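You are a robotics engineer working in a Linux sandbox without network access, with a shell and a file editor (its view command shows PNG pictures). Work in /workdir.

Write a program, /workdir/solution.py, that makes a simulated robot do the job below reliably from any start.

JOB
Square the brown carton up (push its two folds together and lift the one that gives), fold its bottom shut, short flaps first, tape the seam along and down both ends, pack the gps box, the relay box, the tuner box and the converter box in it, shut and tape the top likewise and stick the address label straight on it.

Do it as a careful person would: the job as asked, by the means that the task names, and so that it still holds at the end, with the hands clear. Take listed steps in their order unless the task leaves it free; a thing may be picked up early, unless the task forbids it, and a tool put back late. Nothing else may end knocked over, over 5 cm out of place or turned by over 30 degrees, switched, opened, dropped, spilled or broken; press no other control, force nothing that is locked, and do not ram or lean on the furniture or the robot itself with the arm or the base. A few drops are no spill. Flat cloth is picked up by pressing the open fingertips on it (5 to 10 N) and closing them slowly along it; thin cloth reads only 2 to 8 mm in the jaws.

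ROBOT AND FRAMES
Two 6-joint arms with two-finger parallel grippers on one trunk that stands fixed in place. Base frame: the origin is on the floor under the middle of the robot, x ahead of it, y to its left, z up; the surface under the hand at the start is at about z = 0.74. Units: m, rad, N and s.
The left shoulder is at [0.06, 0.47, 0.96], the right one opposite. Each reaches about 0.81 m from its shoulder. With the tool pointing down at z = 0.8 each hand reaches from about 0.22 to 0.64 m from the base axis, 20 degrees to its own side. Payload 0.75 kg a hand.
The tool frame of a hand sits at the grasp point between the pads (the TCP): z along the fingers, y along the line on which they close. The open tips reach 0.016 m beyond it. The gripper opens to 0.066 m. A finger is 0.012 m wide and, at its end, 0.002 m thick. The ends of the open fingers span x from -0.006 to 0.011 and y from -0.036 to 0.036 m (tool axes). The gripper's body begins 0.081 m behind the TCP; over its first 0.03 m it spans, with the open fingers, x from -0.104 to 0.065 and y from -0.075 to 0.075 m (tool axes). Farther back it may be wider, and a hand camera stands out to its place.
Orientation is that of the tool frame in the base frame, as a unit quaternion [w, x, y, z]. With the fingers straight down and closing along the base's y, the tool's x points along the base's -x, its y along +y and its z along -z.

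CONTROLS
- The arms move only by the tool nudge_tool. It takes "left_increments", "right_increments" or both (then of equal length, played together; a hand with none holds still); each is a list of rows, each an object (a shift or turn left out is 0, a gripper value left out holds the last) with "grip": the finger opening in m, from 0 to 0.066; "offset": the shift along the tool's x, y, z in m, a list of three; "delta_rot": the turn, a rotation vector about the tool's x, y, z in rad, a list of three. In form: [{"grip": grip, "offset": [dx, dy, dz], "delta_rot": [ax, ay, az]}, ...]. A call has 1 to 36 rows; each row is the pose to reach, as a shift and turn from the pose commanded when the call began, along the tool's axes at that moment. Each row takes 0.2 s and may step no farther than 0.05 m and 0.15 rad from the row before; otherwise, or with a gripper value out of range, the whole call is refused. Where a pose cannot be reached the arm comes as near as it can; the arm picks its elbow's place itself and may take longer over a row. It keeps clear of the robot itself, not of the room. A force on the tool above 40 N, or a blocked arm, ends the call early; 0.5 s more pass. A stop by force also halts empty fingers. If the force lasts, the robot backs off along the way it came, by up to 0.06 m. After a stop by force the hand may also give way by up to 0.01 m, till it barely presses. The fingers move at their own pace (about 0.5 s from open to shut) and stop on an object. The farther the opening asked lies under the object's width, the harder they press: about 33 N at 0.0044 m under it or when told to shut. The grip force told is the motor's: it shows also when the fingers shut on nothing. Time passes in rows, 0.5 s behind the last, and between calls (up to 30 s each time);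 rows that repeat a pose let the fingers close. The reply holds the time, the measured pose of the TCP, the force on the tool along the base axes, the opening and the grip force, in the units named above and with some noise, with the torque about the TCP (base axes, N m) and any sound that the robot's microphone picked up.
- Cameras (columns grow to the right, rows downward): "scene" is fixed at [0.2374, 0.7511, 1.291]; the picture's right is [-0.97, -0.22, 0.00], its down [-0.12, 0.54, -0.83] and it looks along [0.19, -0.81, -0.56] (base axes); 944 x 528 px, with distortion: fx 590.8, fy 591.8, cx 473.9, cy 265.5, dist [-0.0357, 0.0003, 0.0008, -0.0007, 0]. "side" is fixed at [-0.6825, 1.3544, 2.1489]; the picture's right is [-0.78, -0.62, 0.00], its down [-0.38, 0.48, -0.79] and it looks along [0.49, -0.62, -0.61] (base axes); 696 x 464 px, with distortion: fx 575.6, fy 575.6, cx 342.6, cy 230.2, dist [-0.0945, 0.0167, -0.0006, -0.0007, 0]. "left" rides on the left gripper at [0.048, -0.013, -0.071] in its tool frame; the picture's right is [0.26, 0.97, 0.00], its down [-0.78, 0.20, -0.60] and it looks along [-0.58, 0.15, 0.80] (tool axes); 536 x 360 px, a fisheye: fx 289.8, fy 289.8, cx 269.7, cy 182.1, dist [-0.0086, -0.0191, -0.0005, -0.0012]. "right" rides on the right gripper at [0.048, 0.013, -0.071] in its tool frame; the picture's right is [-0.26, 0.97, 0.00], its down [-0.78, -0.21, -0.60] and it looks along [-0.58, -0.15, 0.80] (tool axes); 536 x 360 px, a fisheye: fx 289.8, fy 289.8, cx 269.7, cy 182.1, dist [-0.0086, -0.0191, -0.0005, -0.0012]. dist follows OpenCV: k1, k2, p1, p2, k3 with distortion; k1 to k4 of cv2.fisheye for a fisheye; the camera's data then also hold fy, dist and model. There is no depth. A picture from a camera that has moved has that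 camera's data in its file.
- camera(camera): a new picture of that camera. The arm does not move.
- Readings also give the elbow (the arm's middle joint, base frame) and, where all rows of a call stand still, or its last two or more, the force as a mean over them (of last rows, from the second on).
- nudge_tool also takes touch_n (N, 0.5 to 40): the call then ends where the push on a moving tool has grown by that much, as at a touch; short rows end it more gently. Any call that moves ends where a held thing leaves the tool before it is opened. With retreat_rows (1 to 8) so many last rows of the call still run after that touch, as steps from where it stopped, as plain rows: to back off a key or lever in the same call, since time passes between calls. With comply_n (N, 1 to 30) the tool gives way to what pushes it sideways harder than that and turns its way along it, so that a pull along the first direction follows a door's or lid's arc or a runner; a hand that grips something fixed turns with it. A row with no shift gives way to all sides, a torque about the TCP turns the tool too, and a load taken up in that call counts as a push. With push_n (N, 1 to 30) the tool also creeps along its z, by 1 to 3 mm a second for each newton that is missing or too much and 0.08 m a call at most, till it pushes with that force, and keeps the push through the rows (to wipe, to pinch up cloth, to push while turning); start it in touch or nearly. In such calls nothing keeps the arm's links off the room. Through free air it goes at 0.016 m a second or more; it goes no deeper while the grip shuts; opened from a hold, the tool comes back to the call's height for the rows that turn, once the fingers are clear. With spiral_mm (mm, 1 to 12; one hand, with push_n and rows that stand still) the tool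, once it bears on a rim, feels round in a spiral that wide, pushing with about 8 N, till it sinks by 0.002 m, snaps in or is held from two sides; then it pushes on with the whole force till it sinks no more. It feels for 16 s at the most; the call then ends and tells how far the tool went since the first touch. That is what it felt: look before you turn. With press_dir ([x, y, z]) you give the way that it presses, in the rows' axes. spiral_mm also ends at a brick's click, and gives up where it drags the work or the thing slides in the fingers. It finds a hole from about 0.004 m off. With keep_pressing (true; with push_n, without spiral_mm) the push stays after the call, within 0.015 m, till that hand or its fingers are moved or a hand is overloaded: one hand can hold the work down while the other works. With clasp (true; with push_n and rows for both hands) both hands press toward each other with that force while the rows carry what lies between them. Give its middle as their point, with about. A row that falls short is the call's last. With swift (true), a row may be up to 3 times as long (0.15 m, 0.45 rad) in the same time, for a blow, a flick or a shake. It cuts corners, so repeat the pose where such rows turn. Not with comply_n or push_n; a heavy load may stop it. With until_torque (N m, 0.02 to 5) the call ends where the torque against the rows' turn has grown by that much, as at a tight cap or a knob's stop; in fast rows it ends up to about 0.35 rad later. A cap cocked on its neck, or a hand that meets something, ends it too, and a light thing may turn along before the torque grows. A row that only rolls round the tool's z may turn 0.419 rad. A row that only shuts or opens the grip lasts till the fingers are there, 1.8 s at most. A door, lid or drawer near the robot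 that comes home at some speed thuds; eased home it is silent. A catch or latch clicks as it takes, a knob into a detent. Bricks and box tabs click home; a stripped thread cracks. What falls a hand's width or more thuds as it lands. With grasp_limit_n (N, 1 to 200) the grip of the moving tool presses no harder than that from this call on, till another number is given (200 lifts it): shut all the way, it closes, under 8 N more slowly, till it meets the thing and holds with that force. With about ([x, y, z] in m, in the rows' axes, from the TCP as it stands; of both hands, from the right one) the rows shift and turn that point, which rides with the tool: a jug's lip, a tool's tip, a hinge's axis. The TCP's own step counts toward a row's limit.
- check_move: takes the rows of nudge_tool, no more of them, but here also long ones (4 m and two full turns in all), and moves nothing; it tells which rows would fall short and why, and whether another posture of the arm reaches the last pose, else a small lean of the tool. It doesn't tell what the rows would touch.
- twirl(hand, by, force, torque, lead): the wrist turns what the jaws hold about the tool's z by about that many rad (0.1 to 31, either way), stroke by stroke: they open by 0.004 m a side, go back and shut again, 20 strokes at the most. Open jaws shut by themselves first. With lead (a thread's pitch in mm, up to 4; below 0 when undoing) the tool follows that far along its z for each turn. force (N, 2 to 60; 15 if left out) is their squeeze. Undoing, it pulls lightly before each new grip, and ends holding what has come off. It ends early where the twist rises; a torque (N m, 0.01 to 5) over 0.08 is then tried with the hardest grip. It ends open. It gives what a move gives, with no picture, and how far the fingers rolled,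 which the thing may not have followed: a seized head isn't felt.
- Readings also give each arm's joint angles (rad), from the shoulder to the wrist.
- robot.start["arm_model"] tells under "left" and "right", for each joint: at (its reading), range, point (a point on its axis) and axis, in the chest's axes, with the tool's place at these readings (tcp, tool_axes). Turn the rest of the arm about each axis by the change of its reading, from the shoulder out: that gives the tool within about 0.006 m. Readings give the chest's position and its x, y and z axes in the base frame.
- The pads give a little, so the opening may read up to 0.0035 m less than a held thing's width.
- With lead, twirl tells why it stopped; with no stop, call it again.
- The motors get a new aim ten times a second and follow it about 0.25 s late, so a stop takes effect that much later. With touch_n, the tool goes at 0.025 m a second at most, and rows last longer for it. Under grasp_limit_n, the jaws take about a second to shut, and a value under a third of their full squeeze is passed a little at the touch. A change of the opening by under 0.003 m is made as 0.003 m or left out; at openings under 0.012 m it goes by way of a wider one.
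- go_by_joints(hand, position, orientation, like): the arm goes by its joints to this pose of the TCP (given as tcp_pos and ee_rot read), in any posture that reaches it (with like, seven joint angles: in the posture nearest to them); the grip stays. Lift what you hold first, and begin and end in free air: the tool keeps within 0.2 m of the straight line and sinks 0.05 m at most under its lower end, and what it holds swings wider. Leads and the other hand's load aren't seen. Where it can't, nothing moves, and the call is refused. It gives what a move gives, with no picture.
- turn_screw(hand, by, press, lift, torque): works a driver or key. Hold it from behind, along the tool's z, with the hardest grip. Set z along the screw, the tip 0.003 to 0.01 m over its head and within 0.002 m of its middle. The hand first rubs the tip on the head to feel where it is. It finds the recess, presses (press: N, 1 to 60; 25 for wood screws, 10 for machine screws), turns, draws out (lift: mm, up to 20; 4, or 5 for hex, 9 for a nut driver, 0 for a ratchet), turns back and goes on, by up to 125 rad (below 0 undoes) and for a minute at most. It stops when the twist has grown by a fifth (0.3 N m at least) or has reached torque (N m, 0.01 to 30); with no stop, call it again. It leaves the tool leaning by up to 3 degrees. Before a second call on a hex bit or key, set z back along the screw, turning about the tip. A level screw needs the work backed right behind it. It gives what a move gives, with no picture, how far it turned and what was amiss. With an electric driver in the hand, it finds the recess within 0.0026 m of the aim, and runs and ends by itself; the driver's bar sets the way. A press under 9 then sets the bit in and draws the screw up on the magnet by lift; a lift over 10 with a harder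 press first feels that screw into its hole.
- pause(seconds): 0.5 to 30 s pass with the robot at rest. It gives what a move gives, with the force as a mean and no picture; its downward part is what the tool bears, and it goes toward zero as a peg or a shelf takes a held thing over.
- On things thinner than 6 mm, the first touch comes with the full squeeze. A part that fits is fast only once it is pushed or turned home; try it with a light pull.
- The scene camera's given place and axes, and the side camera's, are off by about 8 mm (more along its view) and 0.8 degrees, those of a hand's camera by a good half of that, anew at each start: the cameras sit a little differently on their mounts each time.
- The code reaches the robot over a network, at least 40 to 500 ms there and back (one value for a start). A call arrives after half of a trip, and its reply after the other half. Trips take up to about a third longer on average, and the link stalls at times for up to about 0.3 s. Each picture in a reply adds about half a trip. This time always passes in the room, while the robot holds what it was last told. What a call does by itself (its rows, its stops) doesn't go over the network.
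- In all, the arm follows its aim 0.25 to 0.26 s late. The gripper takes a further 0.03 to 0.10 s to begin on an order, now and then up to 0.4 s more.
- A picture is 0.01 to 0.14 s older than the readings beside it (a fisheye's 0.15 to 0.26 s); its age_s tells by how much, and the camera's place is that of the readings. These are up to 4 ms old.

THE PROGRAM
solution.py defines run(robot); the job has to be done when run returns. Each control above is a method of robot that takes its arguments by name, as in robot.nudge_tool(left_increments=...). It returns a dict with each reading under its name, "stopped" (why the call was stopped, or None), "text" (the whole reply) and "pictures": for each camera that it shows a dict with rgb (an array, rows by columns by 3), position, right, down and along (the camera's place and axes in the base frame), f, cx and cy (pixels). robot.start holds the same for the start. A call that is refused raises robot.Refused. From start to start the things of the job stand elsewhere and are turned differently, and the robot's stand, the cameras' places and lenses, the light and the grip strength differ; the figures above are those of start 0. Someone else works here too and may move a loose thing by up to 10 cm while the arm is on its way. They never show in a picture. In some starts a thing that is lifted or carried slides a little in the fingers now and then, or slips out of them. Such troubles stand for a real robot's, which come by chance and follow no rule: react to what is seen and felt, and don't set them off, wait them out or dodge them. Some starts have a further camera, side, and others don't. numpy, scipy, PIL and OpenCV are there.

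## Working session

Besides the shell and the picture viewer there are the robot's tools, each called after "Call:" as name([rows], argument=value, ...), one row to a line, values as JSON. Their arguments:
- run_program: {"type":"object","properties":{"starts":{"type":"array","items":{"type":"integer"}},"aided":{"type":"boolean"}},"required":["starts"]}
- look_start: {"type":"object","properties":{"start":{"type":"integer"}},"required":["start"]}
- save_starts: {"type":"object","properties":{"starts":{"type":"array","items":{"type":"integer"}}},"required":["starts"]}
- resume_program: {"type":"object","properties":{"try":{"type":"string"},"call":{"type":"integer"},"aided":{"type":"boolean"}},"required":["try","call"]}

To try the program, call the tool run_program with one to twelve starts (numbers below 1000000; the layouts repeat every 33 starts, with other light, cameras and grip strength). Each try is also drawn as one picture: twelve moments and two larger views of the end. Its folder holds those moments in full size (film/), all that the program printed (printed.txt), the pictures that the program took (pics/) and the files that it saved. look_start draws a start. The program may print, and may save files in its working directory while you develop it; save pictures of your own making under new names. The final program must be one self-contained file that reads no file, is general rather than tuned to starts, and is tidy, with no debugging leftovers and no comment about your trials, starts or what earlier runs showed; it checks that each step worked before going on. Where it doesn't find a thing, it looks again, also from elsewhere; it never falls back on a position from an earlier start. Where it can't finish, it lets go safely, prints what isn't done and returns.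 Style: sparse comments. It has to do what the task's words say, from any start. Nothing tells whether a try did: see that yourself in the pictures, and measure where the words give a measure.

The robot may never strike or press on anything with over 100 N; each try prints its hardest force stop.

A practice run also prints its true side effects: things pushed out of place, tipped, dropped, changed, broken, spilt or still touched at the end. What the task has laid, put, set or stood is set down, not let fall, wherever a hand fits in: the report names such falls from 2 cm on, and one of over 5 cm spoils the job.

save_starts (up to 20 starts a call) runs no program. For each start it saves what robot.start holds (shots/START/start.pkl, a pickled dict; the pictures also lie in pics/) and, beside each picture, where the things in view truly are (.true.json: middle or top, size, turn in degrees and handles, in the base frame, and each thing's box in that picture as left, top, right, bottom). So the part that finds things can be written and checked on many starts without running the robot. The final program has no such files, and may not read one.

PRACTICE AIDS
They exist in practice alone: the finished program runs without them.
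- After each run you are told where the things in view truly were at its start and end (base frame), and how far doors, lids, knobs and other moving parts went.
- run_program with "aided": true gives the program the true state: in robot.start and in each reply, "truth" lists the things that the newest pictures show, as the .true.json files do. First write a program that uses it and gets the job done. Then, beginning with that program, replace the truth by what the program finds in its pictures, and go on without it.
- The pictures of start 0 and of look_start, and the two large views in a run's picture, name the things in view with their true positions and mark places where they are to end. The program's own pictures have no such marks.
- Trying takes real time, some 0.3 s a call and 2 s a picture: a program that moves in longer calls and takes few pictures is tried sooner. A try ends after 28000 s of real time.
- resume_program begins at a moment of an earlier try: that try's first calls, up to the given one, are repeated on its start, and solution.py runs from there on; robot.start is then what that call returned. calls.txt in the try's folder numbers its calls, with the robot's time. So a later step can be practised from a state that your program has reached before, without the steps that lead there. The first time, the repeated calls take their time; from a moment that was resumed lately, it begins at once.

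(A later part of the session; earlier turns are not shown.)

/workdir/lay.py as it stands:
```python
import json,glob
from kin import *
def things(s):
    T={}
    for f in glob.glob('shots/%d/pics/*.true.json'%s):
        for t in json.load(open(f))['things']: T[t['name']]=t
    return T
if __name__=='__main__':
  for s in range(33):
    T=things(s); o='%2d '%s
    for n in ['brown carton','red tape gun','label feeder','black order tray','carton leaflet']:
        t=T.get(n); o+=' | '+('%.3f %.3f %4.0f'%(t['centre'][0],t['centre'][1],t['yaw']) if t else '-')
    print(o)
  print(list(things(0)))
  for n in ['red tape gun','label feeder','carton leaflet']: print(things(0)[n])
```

```bash
cd /workdir && sed -n 420,610p job.py
```

```text
    if not cut and not heard(b, "snap"):
        print("NOT CUT")


def close(b, rim, gaping, end):
    tucked, shut, done = ("%s %s" % (state, end) for state in ("tucked", "shut", "taped"))
    inspect(b, {gaping: carry(b, BENCH, rim)})
    advance(b, gaping, tucked, lambda attempt: fold_shorts(b, rim))
    inspect(b, {shut: fold_longs(b, rim)}, ["right"])
    fetch_gun(b)
    tape(b, rim)
    return_gun(b)
    if inspect(b, {done: b.carton, tucked: b.carton}) != done:
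        raise Failed("the tape does not hold")


# ----------------------------------------------------------------- packing

# How far ahead of its middle a box is held; its place along the carton, its tilt going in, and what it comes to lie on.
PLACES = {"gps box": (0.016, -0.004, 0, 0.004), "relay box": (0.025, 0.056, 16, 0.008), "tuner box": (0.035, -0.058, -16, 0.008),
          "converter box": (0.016, -0.004, 0, 0.036)}


def pack(b, name):
    left, (_, width, height), (ahead, place, tilt, floor) = b.left, BOXES[name].size, PLACES[name]
    R = pointing(0, 64)
    hold = tips_at(vec(ahead, 0, height - 0.008), R)

    def grasp(F):
        return F @ pose(R=Rz(180 * (F[:3, 0] @ (F[:3, 3] - SHOULDER["left"]) < 0))) @ hold

    def stance(F):
        b.swing(left=grasp(F) @ pose((0, 0, -0.11)))
        b.settle("left")
    S = grasp(approach(b, name, b.boxes[name], ["left"], stance, 90))
    b.move(speed=0.1, left=[shifted(S, UP * 0.03), S])
    b.move(hold=5, left=Way(S, width - 0.006)); show(b, name + ' w %.1f' % (left.width * 1000), ['left'])
    b.move(left=[shifted(S, UP * 0.03), shifted(S, UP * 0.2)])

    def inside(z, back=0.0):
        return b.carton @ pose((0.045 - ahead - back, place, z), Rx(tilt)) @ pose((0, 0, -height / 2)) @ hold

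    low = floor + height / 2 + (0.014 if tilt else 0.002)
    b.swing(left=inside(0.215, 0.02))
    b.settle("left")
    look(b, "left")  #D
    b.move(speed=0.1, left=[inside(0.13), inside(low + 0.025)])
    b.move(speed=0.05, left=inside(low)); show(b, 'low w %.1f' % (left.width * 1000), ['left'])
    if norm(left.lag) > 0.004:
        b.move(left=left.at)
    b.move(hold=3, left=Way(left.goal, width + 0.008))
    b.move(speed=0.12, left=[inside(0.13), inside(0.22, 0.02)])
    inspect(b, {"open carton": b.carton})
    box_show(name)  #D


def room_for_packing(discs):
    places = [pose((0.375, y, TABLE), Rz(-5)) for y in np.arange(0.03, -0.06, -0.005)]
    return next((F for F in places if clearance(discs, F, (-0.08, -0.11), (0.08, 0.11)) > 0.02), places[-1])


# --------------------------------------------------------------- labelling

ASIDE = 0.034


def by_corner(L, pitch, up=0.0):
    """The right hand, from the side, at the label's free end."""
    R = Rx(pitch) @ pointing(-85, 0, -90)
    return L @ pose(vec(-0.047, 0.018, up) - R @ vec(0.0025, 0, TIP), R)


def take_label(b):
    def stance(L):
        b.swing(right=Way(shifted(by_corner(L, 30, 0.1), L[:3, 1] * 0.05), 0.03))
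        b.move(right=shifted(by_corner(L, 30), L[:3, 1] * 0.04))
        b.settle("right")
    L = approach(b, "label", b.label, ["right"], stance)
    b.move(speed=0.05, right=by_corner(L, 30))
    b.move(hold=5, squeeze=200, right=Way(by_corner(L, 30), 0))
    b.move(speed=0.06, right=[by_corner(L, 30, 0.04), by_corner(L, 30, 0.12)]); label_show('taken')
    look(b, "right")  #D


def thumb(B, hand, x, y, z, grip=0, force=0):
    s = SIDE[hand]
    return corner_at(B, (x, -s * y, z), pointing(90 * s, 36), 0, grip, -UP * force)


def stick_label(b):
    inspect(b, {"taped top": b.carton}, ["left"], 0.2)
    B = shifted(b.carton, UP * TOP)
    L = B @ pose((ASIDE, 0, 0.0035), Rz(90))
    b.swing(right=by_corner(L, 24, 0.11))
    b.settle("right"); label_show('above', B)
    look(b, *HANDS)  #D
    b.swing(left=thumb(B, "left", 0.04, 0.1, 0.1))
    b.move(speed=0.06, right=by_corner(L, 24, 0.035))
    b.move(speed=0.03, right=by_corner(L, 24, 0.004)); label_show('down', B)
    b.move(left=thumb(B, "left", 0.04, 0.02, 0.03))
    b.move(speed=0.05, left=thumb(B, "left", 0.04, 0.02, 0.004, force=8))
    b.move(hold=3, right=Way(shifted(b.right.goal, UP * 0.003), 0.008))
    b.move(speed=0.04, right=shifted(b.right.goal, -B[:3, 0] * 0.05)); label_show('out', B)
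    b.move(right=shifted(b.right.goal, -B[:3, 0] * 0.03 - B[:3, 1] * 0.06 + UP * 0.08),
           left=[thumb(B, "left", 0.04, 0.02, 0.004), thumb(B, "left", 0.04, 0.03, 0.03)])


def smooth_label(b):
    """Both hands stroke outward at once, so that the carton stays put."""
    B = shifted(b.carton, UP * TOP)

    def thumbs(*place):
        return {h: thumb(B, h, ASIDE, *place) for h in HANDS}
    b.swing(**thumbs(0.05, 0.08))
    for grip in (0.05, 0.016):
        b.move(**thumbs(0.017, 0.02, grip))
        b.move(speed=0.04, **together([thumbs(0.017, 0.004, grip, 6), thumbs(0.05, 0.004, grip, 6),
                                       thumbs(0.05, 0.004, grip), thumbs(0.05, 0.02, grip)])); label_show('wiped', B); show(b, 'wiped')
    b.move(**thumbs(0.06, 0.08))


# ----------------------------------------------------------------- the job

BENCH = pose((0.385, -0.065, TABLE), Rz(45))


def prepare(b):
    """Calibrates the arms and finds everything in the same pictures."""
    views = survey(b)
    print('inliers', calibrate([b.left, b.right], views))
    found = {}
    for name, place, reach, turn in (("flat carton", (0.43, 0), 0.18, 45), ("tape gun", (0.66, -0.4), 0.2, 50),
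                                     ("label", (0.4, -0.5), 0.17, 45), ("tray", (0.47, 0.33), 0.18, 90),
                                     *((name, (0.47, 0.33), 0.22, 90) for name in BOXES)):
        hope = {name: pose((*place, LOOKS[name].z))}
        found[name] = find(views, hope, reach, turn)[1]
        if found[name] is None:
            found[name] = seek(b, hope, "left" if place[1] > 0 else "right", turn=turn)[1]

    # The calibration leaves the height least certain, and the things on the table tell it.
    drop = UP * np.mean([F[2, 3] - LOOKS[name].z for name, F in found.items() if name != "tray"])
    print('drop', drop[2] * 1000)  #D
    for arm in b.arm.values():
        arm.shift = arm.shift - drop
    found = {name: shifted(F, -drop) for name, F in found.items()}
    b.carton, b.gun, b.label = found["flat carton"], found["tape gun"], found["label"]
    b.boxes = {name: found[name] for name in BOXES}
    edge = [(0.09 * x, 0.125 * y, 0) for x, y in product(np.linspace(-1, 1, 9), repeat=2)]
    gun = apply(b.gun, [(-0.102, 0.06, 0), (-0.19, 0.033, 0), (-0.24, 0.033, 0), (-0.28, 0.033, 0), (-0.02, 0.02, 0)])
    b.discs = np.vstack([apply(found["tray"], edge) * vec(1, 1, 0) + UP * 0.013,
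                         np.column_stack([gun[:, :2], (0.052, 0.02, 0.02, 0.02, 0.03)])])
    show(b, 'prepared')  #D


def make_square(b):
    advance(b, "flat carton", "tube", lambda attempt: square(b, attempt), 6)


def make_bottom(b):
    advance(b, "tube", "upturned carton", lambda attempt: stand_up(b, pose((0.39, -0.04, TABLE), Rz(18)), 0.239))
    close(b, BOTTOM, "upturned carton", "bottom")


def turn_over(b):
    advance(b, "taped bottom", "lying carton", lambda attempt: lay_down(b))
    advance(b, "lying carton", "open carton", lambda attempt: stand_up(b, room_for_packing(b.discs), 0.168))


def fill(b):
    for name in BOXES:
        rise(b, middle("open carton", b.carton), "right", back=0.32)
        pack(b, name)


def make_top(b):
    close(b, TOP, "open carton", "top")


def address(b):
    take_label(b)
    stick_label(b)
    smooth_label(b)
    inspect(b, {"taped top": b.carton})


STEPS = (prepare, make_square, make_bottom, turn_over, fill, make_top, address)
```

```bash
cd /workdir && cat see.py cal.py fit.py model.py
```

```text
# ------------------------------------------------------------------ vision

FINGER = np.array([(x, y, z) for z, xs, ys in ((0.018, (-0.007, 0.012), (-0.001, 0.004)),
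                                               (-0.045, (-0.024, 0.019), (0.001, 0.026)),
                                               (-0.067, (-0.03, 0.02), (0.001, 0.05))) for x in xs for y in ys])


class View:
    """A picture of a hand's fisheye camera, placed by the calibrated arm."""

    def __init__(self, arm, picture):
        self.arm, self.read, self.width, self.rgb = arm, arm.read, arm.width, np.asarray(picture["rgb"])
        self.f, self.c = vec(picture["f"], picture["fy"]), vec(picture["cx"], picture["cy"])
        self.bend = [*picture["dist"][::-1], 1]
        if arm.mount is None:
            axes = Rotation.from_matrix(np.column_stack([picture[k] for k in ("right", "down", "along")]))
            arm.mount = inv(forward(arm.hand, arm.read)) @ pose(picture["position"], axes.as_matrix())
        self.free = self.unblocked()

    @property
    def frame(self):
        return self.arm.true_pose(self.read) @ self.arm.mount

    def pixels(self, local):
        r = np.hypot(local[..., 0], local[..., 1]) + 1e-9
        angle = np.minimum(np.arctan2(r, local[..., 2]), 1.3)
        return local[..., :2] * (angle * np.polyval(np.array(self.bend, r.dtype), angle ** 2) / r)[..., None] * self.f + self.c

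    def project(self, points):
        return self.pixels(apply(inv(self.frame), points))

    def rays(self, pixels):
        """Directions in the camera's axes."""
        u = (pixels - self.c) / self.f
        r = angle = norm(u, axis=-1) + 1e-9
        for _ in range(6):
            angle = r / np.polyval(self.bend, angle ** 2)
        return np.concatenate([u * (np.sin(angle) / r)[..., None], np.cos(angle)[..., None]], -1)

    def unblocked(self):
        """Where neither the fingers nor the lens's rim are in the way."""
        mask = np.zeros(self.rgb.shape[:2], np.uint8)
        cv2.circle(mask, self.c.astype(int).tolist(), 282, 1, -1)
        for s in (1, -1):
            corners = apply(inv(self.arm.mount), (FINGER + vec(0, self.width / 2, 0)) * vec(1, s, 1))
            for part in (corners[:8], corners[4:]):
                cloud = np.linspace(part[:, None], part[None], 6).reshape(-1, 3)
                cv2.fillConvexPoly(mask, cv2.convexHull(self.pixels(cloud).astype(np.int32)), 0)
        return cv2.erode(mask, np.ones((7, 7)), borderValue=0)


# ------------------------------------------------------------- calibration

# Joint angles, the same for both arms, from which the table is seen in many attitudes.
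SURVEY = [(0.69, 0.47, 1.0, 0.1, 1.83, 0.53), (0.8, 0.11, 1.45, 0.37, 1.32, 0.76), (0.95, -0.17, 2.25, -0.67, 0.9, 0.41),
          (0.8, 0.23, 1.28, -0.11, 1.43, 1.76), (0.57, 0.38, 1.15, 0.69, 1.23, 2.26), (-0.16, -0.17, 2.24, 1.14, 1.23, 0.73),
          (0.62, 0.22, 1.86, 1.36, 0.6, 1.23), (1.14, 0.04, 2.24, 1.62, -0.77, 1.04), (0.13, -0.15, 1.95, 0.02, 1.47, 0.13),
          (0.49, 0.15, 1.49, 0.08, 1.65, 0.49)]
# The spread of an arm's joint offsets, of its foot's shift and of its camera's shift and turn.
SPREAD = np.repeat([0.02, 0.05, 0.001, 0.005, 0.01], 3)


def features(view):
    grey = cv2.cvtColor(view.rgb, cv2.COLOR_RGB2GRAY)
    grey = np.clip(grey * (190 / np.percentile(grey, 90)), 0, 255).astype(np.uint8)
    points, looks = cv2.SIFT_create(1500, contrastThreshold=0.012).detectAndCompute(grey, view.free)
    if len(points) < 2:
        return np.zeros((2, 3)), np.zeros((2, 128), np.float32)
    return view.rays(vec(*(p.pt for p in points))), np.sqrt(looks / looks.sum(1, keepdims=True))


def matches(views):
    """Rays that meet the same point: the two views' numbers, and the ray in each."""
    found, pairs = [features(v) for v in views], []
    for i, j in combinations(range(len(views)), 2):
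        alike = found[i][1] @ found[j][1].T
        rows, best = np.arange(len(alike)), alike.argmax(1)
        first, mutual = alike[rows, best], alike.argmax(0)[best] == rows
        alike[rows, best] = 0
        keep = mutual & (1 - first < 0.7 * (1 - alike.max(1)))
        u, v, A, B = found[i][0][keep], found[j][0][best[keep]], views[i].frame, views[j].frame
        keep = np.abs(np.cross(u @ A[:3, :3].T, v @ B[:3, :3].T) @ unit(A[:3, 3] - B[:3, 3])) < 0.15
        u, v = u[keep], v[keep]
        if len(u) >= 12:
            keep = cv2.findEssentialMat(u[:, :2] / u[:, 2:], v[:, :2] / v[:, 2:], np.eye(3), cv2.RANSAC, 0.999, 0.005)[1]
            keep = np.flatnonzero(keep)
            if len(keep) >= 12:
                pairs += [(i, j, u[k], v[k]) for k in keep[::1 + len(keep) // 80]]
    return [np.array(column) for column in zip(*pairs)]


def calibrate(arms, views):
    """Sets each arm's offsets so that matched rays meet. Returns how many then do."""
    pairs = matches(views)
    if not pairs:
        return 0
    I, J, U, V = pairs
    mounts = [arm.mount for arm in arms]

    def misses(x):
        for arm, mount, p in zip(arms, mounts, x.reshape(2, -1) * SPREAD):
            arm.offsets, arm.shift, arm.mount = p[:6], p[6:9], mount @ pose(p[9:12], rot(p[12:]))
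        T = np.array([view.frame for view in views])
        u, v = np.einsum("nij,nj->ni", T[I, :3, :3], U), np.einsum("nij,nj->ni", T[J, :3, :3], V)
        base = T[I, :3, 3] - T[J, :3, 3]
        nu, nv = np.cross(u, base), np.cross(v, base)
        return views[0].f[0] * (nu * v).sum(1) / np.sqrt((nu * nu + nv * nv).sum(1) + 1e-12)
    x = np.zeros(2 * len(SPREAD))
    for scale in (16, 12, 8, 5, 3, 2, 1, 0.7, 0.7, 0.7):
        miss = misses(x)
        slope = np.column_stack([(misses(x + d) - miss) / 1e-3 for d in 1e-3 * np.eye(len(x))])
        weighted = slope.T * 0.2 / (scale ** 2 + miss ** 2)
        x -= np.linalg.solve(weighted @ slope + np.eye(len(x)), weighted @ miss + x)
    return int((np.abs(misses(x)) < 1).sum())


def look(b, *hands):
    """Pictures taken at rest."""
    b.take(b.robot.pause(seconds=0.5))
    return [View(b.arm[h], b.robot.camera(camera=h)["pictures"][h]) for h in hands]


def survey(b):
    views = []
    for q in SURVEY:
        b.swing(flips=dict.fromkeys(HANDS, np.sign(q[4])),
               **{h: b.arm[h].true_pose(vec(*q)) for h in HANDS})
        views += look(b, *HANDS)
    return views


# ----------------------------------------------------------- fitting shapes

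# Brightness and two colour ratios; card differs from wood mostly in red against green.
MIX = np.float32([[0.3, 3.5, 0], [0.6, -3.5, 1], [0.1, 0, -1]])
# Where each colour lies in log(red / green) and log(green / blue), and how widely.
HUES = {"red": (1.05, 0.13, 0.25, 0.2), "orange": (0.5, 0.85, 0.17, 0.22), "green": (-0.8, 0.55, 0.3, 0.2),
        "blue": (-0.6, -0.55, 0.3, 0.2), "white": (0.03, 0.05, 0.1, 0.12), "brown": (0.24, 0.38, 0.15, 0.15),
        "black": (0, 0, 0.3, 0.3)}
LIGHT = {"white": (0.65, 9), "black": (0, 0.35)}

# edges: pairs of points; faces: parallelograms that hide what is behind them; spots: points for each colour.
Shape = namedtuple("Shape", "edges faces spots", defaults=((), {}))
Fit = namedtuple("Fit", "pose form score support")


def blurred(image, sigma):
    return cv2.GaussianBlur(image, (0, 0), sigma)


def levelled(view):
    rgb = view.rgb.astype(np.float32)
    return rgb / np.percentile(rgb[view.free > 0].max(1), 90)


def paint(view, name):
    """Per pixel, how near that colour it is."""
    rgb, hue, (dim, bright) = blurred(levelled(view), 0.7), np.float32(HUES[name]), LIGHT.get(name, (0.12, 9))
    apart, light = (((-np.diff(np.log(rgb + 0.03)) - hue[:2]) / hue[2:]) ** 2).sum(2), rgb.max(2)
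    return np.exp(-0.15 * apart ** 2) * (light > dim) * (light < bright) * view.free


def lines(view):
    """Per pixel, how clearly an edge or a crease runs there, as a vector at twice its angle."""
    mixed = np.log(blurred(levelled(view), 1.1) + 0.06) @ MIX
    x, y, xx, xy, yy = (cv2.Sobel(mixed, -1, *order, scale=1 / (8 if sum(order) == 1 else 3.2))
                        for order in ((1, 0), (0, 1), (2, 0), (1, 1), (0, 2)))
    line = np.dstack([(y * y - x * x + yy * yy - xx * xx).sum(2), -2 * (x * y + xy * (xx + yy)).sum(2)])
    energy = (x * x + y * y + xx * xx + 2 * xy * xy + yy * yy).sum(2)
    line = blurred(line, 0.8) / (blurred(energy, 2.5) + 2 * np.median(energy[view.free > 0]))[..., None]
    return (line - blurred(line, 7)) * view.free[..., None]


def unhidden(points, faces, eye):
    if not len(faces):
        return np.ones(len(points), bool)
    corner, u, v = faces[:, 0], faces[:, 1] - faces[:, 0], faces[:, 3] - faces[:, 0]
    axes = np.linalg.inv(np.stack([u, v, unit(np.cross(u, v))], 2))
    p, e = np.einsum("fij,nfj->nfi", axes, points[:, None] - corner), np.einsum("fij,fj->fi", axes, eye - corner)
    hit = p + (e - p) * (p[..., 2:] / (p[..., 2:] - e[:, 2:] + 1e-12))
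    return ~((p[..., 2] * np.sign(e[:, 2]) < -0.002) & (np.abs(hit[..., :2] - 0.5) < 0.5).all(2)).any(1)


def points_of(shape):
    return np.vstack([shape.edges.reshape(-1, 3), *shape.spots.values()])


def sample(image, pixels):
    return cv2.remap(np.asarray(image, np.float32), np.ascontiguousarray(pixels, np.float32), None, cv2.INTER_LINEAR)


class Match:
    """Rates small changes of a shape's pose and form by how well the pictures bear them out."""

    def __init__(self, clues, build, F, form, blur):
        self.F, self.form, shape = F, np.array(form, float), build(*form)
        points, ends = points_of(shape), 2 * len(shape.edges)
        self.middle = points.mean(0)
        self.points = np.float32(points - self.middle)
        modes = [points_of(build(*(self.form + d))) - points for d in 1e-4 * np.eye(len(form))]
        self.modes = np.float32(modes).reshape(len(form), *points.shape) * 1e4
        self.lever = np.sqrt([1, 1, 1, *((np.cross(np.eye(3)[:, None], self.points) ** 2).sum(2).mean(1)),
                              *(self.modes ** 2).sum(2).max(1)])
        kinds = np.repeat(np.arange(len(shape.spots) + 1), [ends, *map(len, shape.spots.values())])
        self.views, self.kinds = [], len(shape.spots) + 1
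        for view, maps in clues:
            camera = inv(view.frame) @ F
            seen = unhidden(points, np.array(shape.faces), inv(camera)[:3, 3])
            seen[:ends] = np.repeat(seen[:ends].reshape(-1, 2).all(1), 2)
            maps = [blurred(image, blur) for image in maps]
            maps[0] *= max(1, blur / 2)
            self.views.append((view, np.float32(camera @ pose(self.middle)), seen, kinds[seen], maps))

    def changed(self, x):
        return self.F @ pose(self.middle + x[:3], rot(x[3:6])) @ pose(-self.middle), self.form + x[6:]

    def rate(self, X):
        """For the edges and each colour, and each row of changes: the score, and how much of it is in view."""
        (score, most), X = np.zeros((2, self.kinds, len(X))), np.float32(X)
        turns = np.float32(Rotation.from_rotvec(X[:, 3:6]).as_matrix()).transpose(0, 2, 1)
        for view, camera, seen, kinds, maps in self.views:
            points = (self.points[seen] + np.tensordot(X[:, 6:], self.modes[:, seen], 1)) @ turns + X[:, None, :3]
            pixels = view.pixels(points @ camera[:3, :3].T + camera[:3, 3])
            for kind in set(kinds):
                at = pixels[:, kinds == kind]
                if kind:
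                    weight, found = 10, sample(maps[kind], at)
                else:
                    at, (u, v) = (at[:, 1::2] + at[:, ::2]) / 2, (at[:, 1::2] - at[:, ::2]).transpose(2, 0, 1)
                    weight, line = np.hypot(u, v) + 1e-6, sample(maps[0], at)
                    found = (line[..., 0] * (u * u - v * v) + line[..., 1] * 2 * u * v) / weight ** 2
                score[kind] += (weight * found).sum(1)
                most[kind] += (weight * sample(view.free, at)).sum(1)
        return score, most

    def merit(self, X):
        score, most = self.rate(X)
        return score.sum(0) - 0.05 * most[0] - 0.5 * most[1:].sum(0)


def fit(views, build, F, reach, form=()):
    """Seeks the shape build(*form) within `reach` (shift, turn in rad, form) of F, from coarse to fine."""
    random, reach, shape = np.random.default_rng(0), np.array(reach, float), build(*form)
    views = sorted(views, key=lambda view: -sample(view.free, view.project(apply(F, points_of(shape)))[None]).sum())[:8]
    clues = [(view, [lines(view), *(paint(view, name) for name in shape.spots)]) for view in views]
    match = Match(clues, build, F, form, 7)
    cells = (reach * match.lever / 0.01)[[0, 1, 5]].clip(1)
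    X = random.uniform(-1, 1, (50 + 4 * int(cells.prod()), len(reach))) * reach
    X[:, [2, 3, 4, *range(6, len(reach))]] *= 0.3
    X = X[np.argsort(-np.concatenate([match.merit(X[k:k + 1000]) for k in range(0, len(X), 1000)]))][:400]
    X = X[(norm((X[:, None] - X) * match.lever, axis=2) + np.tri(len(X))).min(0) > 0.012]
    centre = np.zeros(len(reach))
    for blur, step, keep in ((4, 0.006, 32), (2, 0.003, 10), (1, 0.002, 4), (1, 0.0015, 1), (0.3, 0.0008, 1)):
        X = X[:keep]
        if keep == 1:
            (F, form), centre, X = match.changed(X[0]), centre - X[0], 0 * X
        match = Match(clues, build, F, form, blur)
        for shrink in (1, 1, 0.7, 0.5, 0.3):
            moves = random.normal(size=(len(X), 30 + 150 // len(X), len(reach))) * np.minimum(step / match.lever, reach / 2)
            moves[:, 0] = 0
            tried = X[:, None] + shrink * moves * random.uniform(size=moves.shape)
            rating = match.merit(np.vstack(tried)).reshape(len(X), -1) - 3 * (((tried - centre) / (reach + 1e-9)) ** 2).sum(2)
            X = tried[np.arange(len(X)), rating.argmax(1)][np.argsort(-rating.max(1))]
    score, most = match.rate(X)
    return Fit(*match.changed(X[0]), match.merit(X)[0] - 0.1 * most[0, 0], score[:, 0] / (most[:, 0] + 10))


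# ------------------------------------------------------------------ shapes

TABLE, TOP, BOTTOM = 0.74, 0.1025, 0.1765
WALL, FLAP, CARD = 0.1015, 0.077, 0.0035


def panel(corner, u, v):
    return np.array([corner, corner + u, corner + u + v, corner + v], float)


def level(x, y, z):
    return panel(vec(-x, -y, z), vec(2 * x, 0, 0), vec(0, 2 * y, 0))


def outline(corners, pieces=11, sides=slice(None)):
    runs = np.linspace(corners, np.roll(corners, -1, 0), pieces + 1)[:, sides]
    return np.stack([runs[:-1], runs[1:]], 2).reshape(-1, 2, 3)


def dots(face, us, vs):
    return vec(*(face[0] + (face[1] - face[0]) * u + (face[3] - face[0]) * v for u, v in product(us, vs)))


def ring(centre, radius, count):
    return centre + vec(*(Rz(a)[:, 0] for a in np.arange(count) * 360 / count)) * radius


def block(x, y, low, high):
    top = level(x, y, high)
    return [top, *(panel(a, c - a, UP * (low - high)) for a, c in zip(top, np.roll(top, -1, 0)))]


def card(faces, edges):
    return Shape(np.vstack(edges), faces, {"brown": np.vstack([dots(face, (0.1, 0.9), (0.15, 0.85)) for face in faces])})


def flat_carton():
    """Its upper layer, a short wall and a long one with their flaps."""
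    walls, flaps = [], []
    for left, right, half, z, drop in ((0.11, -0.04, 0.047, 0.007, 0.005), (-0.04, -0.26, 0.0505, 0.0122, 0)):
        along = vec(0, right - left, drop)
        walls.append(panel(vec(-half, left, z), along, vec(2 * half, 0, 0)))
        flaps += [panel(vec(s * half, left - CARD, z), along + vec(0, 2 * CARD, 0), vec(s * 0.075, 0, 0)) for s in (1, -1)]
    return card(walls + flaps, [*map(outline, walls), *(outline(flap, sides=[1, 2, 3]) for flap in flaps)])


def carton(rim, shear, shorts=0, longs=0):
    """Standing, with the upper flaps at these angles. If the rim is high, it stands on its other flaps."""
    corners = level(0.0775, 0.1122, 0)
    corners[:, 1] += shear * corners[:, 0]
    walls, flaps, foot = [], [], rim - 0.101
    for k, (a, c) in enumerate(zip(corners, np.roll(corners, -1, 0))):
        along, (angle, low) = unit(c - a), ((shorts, CARD), (longs, 0))[k % 2]
        inset, width = a + along * (CARD + 0.001), c - a - along * 2 * (CARD + 0.001)
        walls.append(panel(a + UP * (foot + low), c - a, UP * (WALL - 2 * low)))
        if longs < 80 or not low:
            flaps.append(panel(inset + UP * (rim - low), width, FLAP * (UP * cos(angle) + np.cross(UP, along) * sin(angle))))
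        if foot > 0.01:
            flaps.append(panel(inset + UP * (foot + low), width, -UP * foot))
    return card(walls + flaps, [*(outline(wall, sides=[0, 1, 2]) for wall in walls), *(outline(flap, sides=[1, 2, 3]) for flap in flaps)])


def lying(rim, shear):
    return moved(carton(rim, -shear), pose((0, 0, 0.077), Ry(-90)))


def strip(rim, aside):
    """The tape: along the seam, and down each end."""
    top = level(0.024, 0.112, rim + 0.002) + vec(aside, 0, 0)
    return [top, *(panel(top[k], top[k + 1] - top[k], -UP * 0.045) for k in (0, 2))]


def taped(rim, shear, aside):
    shape, tape = carton(rim, shear, 90, 90), strip(rim, aside)
    return Shape(np.vstack([shape.edges, *(outline(part, sides=[1, 3]) for part in tape)]), shape.faces,
                 {**shape.spots, "orange": dots(tape[0], (0.15, 0.85), np.linspace(0.05, 0.95, 8))})


Box = namedtuple("Box", "colour size")
BOXES = {"gps box": Box("blue", (0.056, 0.052, 0.032)), "relay box": Box("green", (0.078, 0.052, 0.026)),
         "tuner box": Box("orange", (0.098, 0.036, 0.024)), "converter box": Box("red", (0.07, 0.046, 0.036))}


def box_shape(name):
    """A white label runs over the top between two coloured bands; on the gps box it runs crosswise."""
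    colour, (length, width, height) = BOXES[name]
    faces = block(length / 2, width / 2, 0, height)
    top = np.roll(faces[0], name == "gps box", 0)
    label = dots(top, (0, 1), (0.2, 0.8))[[0, 2, 3, 1]]
    return Shape(np.vstack([outline(top, 6), outline(label, 6, [0, 2]), *(outline(face, 3, [1, 2]) for face in faces[1:])]), faces,
                 {colour: dots(top, np.linspace(0.1, 0.9, 12), (0.1, 0.9))})


def gun_shape():
    """In a frame whose origin is the roller, whose x runs from the handle forward and whose z is the roll's axis."""
    hub, handle = vec(-0.1045, 0.0595, 0.025), np.array(block(0.0615, 0.0106, -0.0135, 0.0135)) + vec(-0.23, 0.033, 0)
    edges = [outline(ring(hub, radius, 48), 1) for radius in (0.0368, 0.0528)] + [outline(handle[0], 10)]
    return Shape(np.vstack(edges), handle, {"red": np.vstack([ring(hub, 0.028, 12), dots(handle[0], np.linspace(0.1, 0.9, 8), (0.2, 0.8))]),
                                            "orange": ring(hub, 0.046, 16)})


# The tool's pose in the gun's frame.
GRASP = pose((-0.192, 0.033, -0.005), pointing(0, 90, 180))


def in_hand(slide, swivel):
    return pose((slide, 0, 0), Ry(swivel)) @ inv(GRASP)


def held_gun(slide, swivel):
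    return moved(gun_shape(), in_hand(slide, swivel))


def moved(shape, T):
    return Shape(apply(T, shape.edges), apply(T, shape.faces), {name: apply(T, spots) for name, spots in shape.spots.items()})


def label_shape():
    face = level(0.057, 0.038, 0)
    return Shape(outline(face), (), {"white": outline(face * 0.92, 4)[:, 0]})


def tray_shape():
    rim = level(0.1, 0.135, 0.008)
    return Shape(outline(rim), (), {"black": outline(rim * vec(0.94, 0.95, 1), 5)[:, 0]})


# A thing's shape, its height, the share of its edges that must be seen, its usual form and how far that may differ.
Look = namedtuple("Look", "build z need form give", defaults=((), ()))
LOOKS = {"flat carton": Look(flat_carton, TABLE, 0.22),
         "tube": Look(partial(lying, BOTTOM), TABLE, 0.22, (0,), (0.25,)),
         "upturned carton": Look(partial(carton, BOTTOM), TABLE, 0.2, (0,), (0.15,)),
         "tucked bottom": Look(partial(carton, BOTTOM), TABLE, 0.25, (0, 94), (0.15, 12)),
         "shut bottom": Look(partial(carton, BOTTOM, shorts=90, longs=90), TABLE, 0.3, (0,), (0.15,)),
         "taped bottom": Look(partial(taped, BOTTOM), TABLE, 0.28, (0, 0), (0.1, 0.02)),
         "lying carton": Look(partial(lying, TOP), TABLE, 0.22, (0,), (0.1,)),
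         "open carton": Look(partial(carton, TOP), TABLE, 0.2, (0,), (0.1,)),
         "tucked top": Look(partial(carton, TOP), TABLE, 0.25, (0, 94), (0.1, 12)),
         "shut top": Look(partial(carton, TOP, shorts=90, longs=90), TABLE, 0.3, (0,), (0.1,)),
         "taped top": Look(partial(taped, TOP), TABLE, 0.28, (0, 0), (0.1, 0.02)),
         "tape gun": Look(gun_shape, TABLE + 0.029, 0.5),
         "label": Look(label_shape, TABLE + 0.075, 0.5),
         "tray": Look(tray_shape, TABLE, 0.4),
         **{name: Look(partial(box_shape, name), TABLE + 0.004, 0.4) for name in BOXES}}


def middle(name, F):
    points = points_of(LOOKS[name].build(*LOOKS[name].form))
    return apply(F, (points.min(0) + points.max(0)) / 2)


def find(views, hopes, reach=0.13, turn=35):
    """hopes: where each of some things, or states of a thing, would be. Gives the name and pose of the one that is seen."""
    fits = {}
    for name, near in hopes.items():
        build, z, need, form, give = LOOKS[name]
        found = fit(views, build, pose((*near[:2, 3], z), near[:3, :3]),
                    (reach, reach, min(0.001 * len(views) ** 2, 0.008), 0, 0, np.radians(turn), *give), form)
        if found.support[0] > need and found.support[1:].min() > 0.3:
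            fits[name] = found
    name = max(fits, key=lambda name: fits[name].score, default=None)
    return name, name and fits[name].pose


def find_held(view):
    """The tool's pose in the frame of the gun that it holds."""
    found = fit([view], held_gun, view.arm.true_pose(view.read), (0.001, 0.002, 0.002, 0.005, 0.005, 0.02, 0.015, 10), (0, 0))
    return inv(in_hand(*found.form)) if found.support[0] > 0.35 else None
```

```bash
cd /workdir && cat aid.py dev.py dry.py go mk lg
```

```text
FINDS = []
DRY = {}
def now(n): return TRUTH.get('brown carton ' + n, {}).get('now', 0)
def true_carton():
    t = TRUTH['brown carton']; c = t['centre']; s = -0.075 * cos(now('left wall'))
    F = pose((c[0], c[1], TABLE), Rz(wrap(t['yaw'] + 90, 180)))
    if t['tilt'] < 30: return ('flat carton', F) if now('left wall') < 45 else ('tube', F @ pose((0.1255, s, 0)))
    if t['tilt'] > 150: return 'lying carton', F @ pose((0.0545, s, 0))
    end, first, x = ('bottom', 'upturned carton', 0.0768) if c[2] > 0.83 else ('top', 'open carton', -0.0768)
    a = lambda *w: min(now('%s %s flap' % (k, end)) for k in w)
    return 'shut ' + end if a('front', 'back') > 75 else 'tucked ' + end if a('left', 'right') > 75 else first, F @ pose((x, s, 0))
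def true_gun():
    t = TRUTH['red tape gun']; R = Rz(heading(vec(*t['centre']) - t['handles'][0]) - 10.25); return pose(t['centre'] - R @ vec(-0.141, 0.05, 0), R)
def true_thing(name):
    if name in BOXES: t = TRUTH[name]; return name, pose((*t['centre'][:2], t['foot_top_z'][0]), Rz(t['yaw'] + (0 if name == 'gps box' else 90)))
    if name == 'tray': t = TRUTH['black order tray']; return name, pose((*t['centre'][:2], TABLE), Rz(t['yaw']))
    if name == 'label': t = TRUTH['address label']; return name, pose(t['centre'], Rz(t['yaw'] + 90))
    return (name, true_gun()) if name == 'tape gun' else true_carton()
_find, _fit, _held, _look = find, fit, find_held, look
FITS = []
def fit(*a): FITS.append(_fit(*a)); return FITS[-1]
def find(views, hopes, reach=0.13, turn=35):
    first = next(iter(hopes))
    if DRY: return first, (true_thing(first)[1] if len(views) > 6 else hopes[first])
    FITS.clear(); name, F = _find(views, hopes, reach, turn); true = None
    o = '   find %s: %s' % (first, 'NONE' if not name else 'ok' if name == first else name.upper()) + ''.join(' (%.0f %s)' % (f.score, ' '.join('%.2f' % s for s in f.support).replace('0.', '.')) for f in FITS)
    try:
        true = true_thing(first); D = inv(true[1]) @ (F if name else FITS[0].pose); e = np.r_[D[:3, 3] * 1000, wrap(heading(D[:3, 0]), 180)]
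        o += ' err %d,%d,%d %.1f' % (*e[:3].round(), e[3]) + ('' if true[0].replace('shut', 'taped') == (name or '').replace('shut', 'taped') else ' TRULY ' + true[0]) + (' FAR' if norm(e[:2]) > 15 else '')
    except KeyError: pass
    print(o); FINDS.append(('find', list(views), (hopes, reach, turn), (name, F), true, dict(TRUTH))); return name, F
def find_held(view):
    if DRY: return GRASP
    H = _held(view); at = view.arm.true_pose(view.read); o = lambda H: H is not None and ((GRASP @ inv(H))[:3, 3] * 1000).round()
    T = inv(gun_truth((at @ inv(GRASP))[:3, :3], 0)) @ at if TRUTH else None
    print('   held', o(H), 'true', o(T), FITS[-1].support.round(2)); FINDS.append(('held', [view], (), H, T, dict(TRUTH))); return H
def box_show(name):
    if TRUTH: t = TRUTH[name]; print('   at', (apply(inv(true_carton()[1]), t['centre']) * 1000).round(), t['yaw'], t['tilt'])
def label_show(t='', B=np.eye(4)):
    if TRUTH: l = TRUTH['address label']; print('   label', t, (apply(inv(B), l['centre']) * 1000).round(), 'yaw %.0f' % (l['yaw'] - heading(B[:3, 0])), l['tilt'], (vec(*l['foot_top_z']) - B[2, 3]) * 1000)
def look(b, *hands):
    v = _look(b, *hands); f = traceback.extract_stack()[-2]; FINDS.append(('look', v, (f.name, b.robot.n), None, None, dict(TRUTH))); return v


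# ------------------------------------------------------------ development only
import pickle, glob, traceback
np.set_printoptions(precision=4, suppress=True, linewidth=200)
CAL34 = {'left': (vec(1.5, 1.2, -2.2, 15., -17.3, 32.) / 1000, vec(0, 0.0005, 0.0016)),
         'right': (vec(-1.8, -2.4, -1.8, -12.8, 7.9, 40.7) / 1000, vec(0, 0.002, -0.0016))}
TRUTH = {}
STATES = []
PICS = []
SHOWN = {}


import io
class Pk(pickle.Pickler):
    def persistent_id(s, o): return o.__name__ if isinstance(o, type) and globals().get(o.__name__) is o and o.__module__ == __name__ else None
class Upk(pickle.Unpickler):
    def persistent_load(s, n): return globals()[n]
def dumps(o):
    f = io.BytesIO(); Pk(f, 2).dump(o); return f.getvalue()
def loads(d): return Upk(io.BytesIO(d)).load()


class Spy:
    def __init__(s, robot):
        s.r, s.start, s.Refused, s.n, s.t = robot, robot.start, robot.Refused, 0, 0
        s.note(robot.start)

    def note(s, r):
        for t in r.get('truth', []):
            o = TRUTH.get(t['name'])
            if o and 'shirt' not in t['name'] and 'towel' not in t['name'] and 'cloth' not in t['name'] and 'centre' in t and 'moves' not in t and 'left_tcp_pos' in r and norm(vec(*t['centre']) - o['centre']) > 0.008:
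                d = min(norm(vec(*r[h + '_tcp_pos']) - t['centre']) for h in HANDS)
                if d > 0.2 or abs(t['centre'][2] - o['centre'][2]) < 0.002 and t['name'] != 'brown carton': print('MOVED', s.n, t['name'], o['centre'], o['yaw'], t['centre'], t['yaw'], '%.2f' % d)
            TRUTH[t['name']] = t
        s.fresh = r.get('truth', [])
        s.t = r.get('t', s.t)
        if 'left_tcp_pos' in r: s.last = {k: v for k, v in r.items() if k.startswith(HANDS)}

    def __getattr__(s, k):
        def call(**kw):
            r = getattr(s.r, k)(**kw); s.n += 1; s.note(r)
            if k == 'camera': PICS.append((s.n, kw['camera'], r['pictures'][kw['camera']], s.last, dict(TRUTH), [t['name'] for t in s.fresh]))
            extra = {k: v for k, v in r.items() if (k not in s.start or k == 'heard') and 'allow a turn' not in k and 'mean' not in k and 'so far' not in k}
            if extra and k == 'nudge_tool': print('EXTRA', *extra.values())
            return r
        return call


def short(name):
    return ''.join('k' if w == 'back' else w[0] for w in name.split()[2:])


def show(b, tag='', hands=HANDS):
    o = '%s [%d t%.0f]' % (tag, b.robot.n, b.robot.t)
    for h in hands:
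        a = b.arm[h]; o += ' %s%d,%d,%d F%d,%d,%d' % (h[0], *(a.lag * 1000).round(), *a.force.round())
        if np.abs(a.aim - a.read).max() > 0.15: o += ' dq%s' % (a.aim - a.read).round(2)
    T = sorted(b.robot.fresh, key=lambda t: t['name'])
    w = {short(t['name']): '%s=%.0f' % (short(t['name']), t['now']) for t in T if 'now' in t and short(t['name']) not in ('kw', 'rw')}
    w.update({'c': '%d,%d,%d y%d t%d' % (*np.round(np.array(t['centre']) * 1000), t['yaw'], t['tilt']) for t in T if t['name'] == 'brown carton'})
    print(o, '|', *[v for k, v in w.items() if SHOWN.get(k, k + '=0') != v.replace('-0', '0')]); SHOWN.update({k: v.replace('-0', '0') for k, v in w.items()})
    r = b.robot; b.robot = None; rep = b.reply; b.reply = None
    STATES.append((r.n, tag, dumps(b.__dict__), dict(TRUTH))); b.robot, b.reply = r, rep


def snap(b, *names):
    for n in names: b.robot.camera(camera=n)


def fresh(robot, cls=None):
    b = (cls or Bot)(Spy(robot))
    for h in HANDS: b.arm[h].offsets, b.arm[h].shift = CAL34[h]
    return b


def resumed(robot, run, n, cls=None):
    S = pickle.load(open(glob.glob('/workdir/runs/%s*/states.pkl' % run)[0], 'rb'))
    STATES.extend(e for e in S if e[0] <= n); e = STATES[-1]; assert e[0] == n, [x[0] for x in S]
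    b = object.__new__(cls or Bot); b.__dict__.update(loads(e[2])); TRUTH.update(e[3])
    b.robot = Spy(robot); b.robot.n = n; b.reply = robot.start
    for a in b.arm.values(): a.push = getattr(a, 'push', NO_PUSH); a.flip = getattr(a, 'flip', 1); a.burden = getattr(a, 'burden', None); a.grip = getattr(a, 'grip', 0 if a.width < 0.03 else OPEN); a.working = getattr(a, 'working', vec(0, 0, TIP))
    return b


import builtins
LOG = []
LOUD = []
def print(*a):
    if LOUD: builtins.print(*a)
    f = io.StringIO(); builtins.print(*a, file=f); LOG.append(f.getvalue())
def safe(f):
    def run(robot):
        try: f(robot)
        except Exception:
            t = traceback.format_exc().splitlines(); print([l.split()[-3] + l.split()[-1] for l in t if 'solution.py' in l], t[-1])
            if not LOUD: builtins.print(''.join(LOG[-3:]))
        finally: pickle.dump(STATES, open('states.pkl', 'wb')); open('finds.pkl', 'wb').write(dumps(FINDS)); open('log.txt', 'w').write(''.join(LOG))
    return run


def carton_truth():
    t = TRUTH['brown carton']; c = t['centre']
    return pose((c[0], c[1], 0.74), Rz(t['yaw'] + 90))
def upright_truth():
    t = TRUTH['brown carton']; R = Rz(t['yaw'] + 90); lw = TRUTH['brown carton left wall']
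    if t['tilt'] < 45 or t['centre'][2] < 0.78: return pose((0.42, -0.06, 0.9165), Rz(22))
    c = t['centre'] + R @ vec(0.0768, -0.075 * cos(lw['now']), 0)
    k = TRUTH['brown carton back wall']['centre']
    return pose((c[0], c[1], t['centre'][2] + 0.0505), R)
def gun_truth(R0, w=1.0):
    from scipy.optimize import least_squares
    GC, GH = vec(-0.141, 0.05, 0), vec(-0.235, 0.033, 0)
    t = TRUTH['red tape gun']; c = vec(*t['centre']); d = c - vec(*t['handles'][0])
    def f(x):
        R = rot(x) @ R0; y = np.radians(t['yaw'])
        return np.r_[(R @ (GC - GH) - d) / 0.096, w * (np.arccos(np.clip(R[2, 2], -1, 1)) - np.radians(t['tilt'])), w * 0.3 * (R[1, 0] * np.cos(y) - R[0, 0] * np.sin(y)) * np.hypot(R[0, 0], R[1, 0]), 0.01 * x]
    R = rot(least_squares(f, np.zeros(3) + 0.01).x) @ R0
    return pose(c - R @ GC, R)
def gun_show(b, H, B=np.eye(4)):
    if 'Fake' in str(b.robot.r): return H
    if not any(t['name'] == 'red tape gun' for t in b.robot.fresh): print('   gun unseen'); return H
    G = gun_truth((b.right.at @ inv(H))[:3, :3], 0); D = inv(b.right.at @ inv(H)) @ G; L = inv(B) @ G
    print('   roller', (L[:3, 3] * 1000).round(), 'el %.0f' % np.degrees(np.arctan2(-L[2, 0], L[2, 1])), 'off', (D[:3, 3] * 1000).round(), np.degrees(rotvec(D[:3, :3])).round(), 'w%.1f' % (b.right.width * 1000), b.reply['right_wrist_torque'])
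    return inv(G) @ b.right.at
# kinematic dry run of solution.py:  dry.py layout|RUN:CALL [-v]
import sys,pickle,glob,numpy as np,os,io,contextlib
G={'__name__':'sol'}; exec(compile(open('/workdir/solution.py').read(),'solution.py','exec'),G); globals().update({k:v for k,v in G.items() if k[:2]!='__'})
import lay
BALL=np.array([(0,0,0,.014),(0,0,-.045,.035),(0,.055,-.095,.025),(0,-.055,-.095,.025),(-.085,0,-.085,.032),(-.05,0,-.1,.025),(.048,0,-.08,.022),(0,0,-.14,.04),(0,0,-.2,.035)]); RAD=np.r_[BALL[:,3],[.033]*4]
EDGE=np.array([(x,y,z) for xs,ys in (((-.015,.015),(-.075,.075)),((.065,),(-.02,.02)),((-.104,),(-.025,.025))) for x in xs for y in ys for z in (-.081,-.111)]+[(x,y,z) for x in (-.03,.03) for y in (-.03,.03) for z in (-.15,-.22)])
def balls(h,q):
    T=forward(h,q); P=apply(T,BALL[:,:3]); e=SHOULDER[h]+UPPER*Rz(SIDE[h]*np.degrees(q[0]))@vec(np.sin(q[1]+CRANK),0,np.cos(q[1]+CRANK))
    return np.vstack([P,np.linspace(P[-1],e,6)[1:5]])
class Fake:
    class Refused(Exception): pass
    def __init__(s,arg):
        s.start=pickle.load(open('/workdir/shots/1/start.pkl','rb')); s.t=0; s.log=[]; s.full=[]; s.pics=s.start['pictures']
        s.q={h:np.delete(s.start[h+'_joint angles'],2) for h in HANDS}; s.g={h:0.066 for h in HANDS}
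        s.cmd={h:forward(h,s.q[h]) for h in HANDS}
        if ':' in arg:
            r,n=arg.split(':'); e=[e for e in pickle.load(open(sorted(glob.glob('/workdir/runs/%s*/states.pkl'%r))[0],'rb')) if e[0]<=int(n)][-1]
            d=loads(e[2]); s.truth=list(e[3].values())
            for h in HANDS: s.q[h]=d['arm'][h].read; s.cmd[h]=d['arm'][h].sent
        else: s.truth=list(LAY[int(arg)].values())
        s.start=s.reply()
    def reply(s):
        r=dict(s.start); r.update(t=s.t,truth=s.truth,stopped=None)
        for h in HANDS: r[h+'_joint angles']=np.insert(s.q[h],2,0).tolist(); r[h+'_gripper_width']=s.g[h]
        return r
    def go(s,h,T):
        c=[inverse(h,T,f) for f in (1,-1)]
        if c[0] is None: print('DRY out of reach',h,T[:3,3],'t%d'%s.t); return
        q=min(c,key=lambda q:np.abs(q-s.q[h]).sum())+SAG[0]+SAG[1]*own_weight(h,s.q[h])
        if np.abs(q-s.q[h]).max()>0.4: print('DRY jump t%d'%s.t,h,s.q[h].round(2),q.round(2))
        s.q[h]=q; s.cmd[h]=T; s.full.append((h,s.t,q)); s.log.append((h,s.t,own_weight(h,q)[1],abs(q[4]),abs(q[3]),abs(q[5]),(T[:3,3]-0.2*T[:3,2])[1]))
    def go_by_joints(s,hand,position,orientation,like):
        w,x,y,z=orientation; s.q[hand]=np.delete(like,2); s.go(hand,pose(position,Rotation.from_quat([x,y,z,w]).as_matrix())); s.t+=1; return s.reply()
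    def nudge_tool(s,**k):
        R={h:k[h+'_increments'] for h in HANDS if h+'_increments' in k}; T0=dict(s.cmd); n=len(next(iter(R.values()))); near=low=9
        for i in range(n):
            for h in R:
                r=R[h][i]; T=T0[h]@pose(r['offset'],rot(r['delta_rot'])); d=gap(T,s.cmd[h])
                if d[0]>0.05 or d[1]>0.15: print('DRY row too long t%d'%s.t,h,d)
                s.go(h,T); s.g[h]=r.get('grip',s.g[h])
            A,B=(balls(h,s.q[h]) for h in HANDS); near=min(near,(norm(A[:,None]-B[None],axis=2)-RAD[:,None]-RAD[None]).min())
            for h in R:
                P=apply(forward(h,s.q[h]),EDGE); low=min(low,np.maximum(P[:,0]-0.2,P[:,2]-0.833).min())
        if low<float(os.environ.get('LOW',0.006)): print('DRY platform %.0f t%d'%(low*1000,s.t),[f.name+':%d'%f.lineno for f in traceback.extract_stack() if f.filename=='solution.py'][-4:-3])
        if near<float(os.environ.get('NEAR',0.012)): print('DRY near %.0f t%d'%(near*1000,s.t),[f.name+':%d'%f.lineno for f in traceback.extract_stack() if f.filename=='solution.py'][-5:-3])
        s.t+=n*0.2+0.7; return s.reply()
    def camera(s,**k): return dict(pictures=s.pics,truth=s.truth)
    def pause(s,seconds): s.t+=seconds; return s.reply()
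GT=[]
_t=G['tape']
def tp(b,r): GT.append(b.robot.t); _t(b,r); GT.append(b.robot.t)
G['tape']=tp
LAY=pickle.load(open('/workdir/layouts.pkl','rb')); os.chdir('/tmp'); DRY['on']=1; LOUD.append(1); print=builtins.print; G['calibrate']=lambda *a:9999; G['dumps']=lambda o:b''
for arg in [a for a in sys.argv[1:] if a!='-v']:
    TRUTH.clear(); f=Fake(arg)
    if os.environ.get('GUN'):
        x,y,a=eval(os.environ['GUN']); t=[t for t in f.truth if t['name']=='red tape gun'][0]; t['centre']=[x,y,.769]; t['handles']=[(vec(x,y,.769)+Rz(a)@vec(-.094,-.017,0)).tolist()]
    out=io.StringIO()
    with contextlib.redirect_stdout(out): run(f)
    L=out.getvalue().splitlines()
    o=arg+' t%d'%f.t
    for h in HANDS:
        M=np.array([l[1:] for l in f.log if l[0]==h])
        if len(M): o+=' %s M%.1f@%d q5 %.2f@%d'%(h[0],M[:,1].max(),M[M[:,1].argmax(),0],M[:,4].max(),M[M[:,4].argmax(),0])+(' ymin %.2f@%d'%(M[:,5].min(),M[M[:,5].argmin(),0]) if h=='right' else '')
    M=np.array([l[1:] for l in f.log if l[0]=='right']); o+=' gun '+' '.join('%.1f'%M[(M[:,0]>a)&(M[:,0]<=e),1].max() for a,e in zip(GT[::2],GT[1::2])); GT.clear(); print(o)
    for i,l in enumerate(L):
        if '-v' in sys.argv or l.startswith(('DRY',"['")): print('  ',l[:170], '' if '-v' in sys.argv else '<- '+next((m[:24] for m in L[i::-1] if ' t' in m and m[0] not in " D['"),''))
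if os.environ.get('Q'):
    h,a,e=os.environ['Q'].split(); seen=None
    for l in f.full:
        if l[0]==h and float(a)<=l[1]<=float(e) and (seen is None or np.abs(l[2]-seen).max()>0.3): print('%.0f'%l[1],l[2].round(2)); seen=l[2]
if os.environ.get('P'):
    for l in f.full[:int(os.environ['P'])]: T=forward(l[0],l[2]); print(l[0][0],l[2].round(2),T[:3,3].round(3),apply(T,(-.11,0,-.085)).round(3))
#!/bin/bash
# go            -> whole job;   go RUN CALL 'python code' -> resume
if [ -z "$1" ]; then cat > main.py <<X
@safe
def run(robot):
    b = Bot(Spy(robot))
    for step in STEPS[:${N:-99}]: step(b); show(b, '== ' + step.__name__)
X
else cat > main.py <<X
@safe
def run(robot):
    b = resumed(robot, '$1', $2)
    $3
    for step in STEPS[${4:-99}:${N:-99}]: step(b); show(b, '== ' + step.__name__)
X
fi
./mk see.py cal.py fit.py model.py ${EYES:-aid.py} job.py main.py
#!/bin/bash
cat core.py dev.py $@ > solution.py
#!/bin/bash
# lg RUN START 'regex' : compact log lines
grep -E "$3" runs/$1_start$2/log.txt | sed 's/ F[-0-9]*,[-0-9]*,[-0-9]*//g; s/ \[[0-9]* t[0-9]*\]//; s/  */ /g; s/\. / /g' | cut -c1-${W:-90} | tr '\n' ';' | cut -c1-${C:-1500}; echo
```

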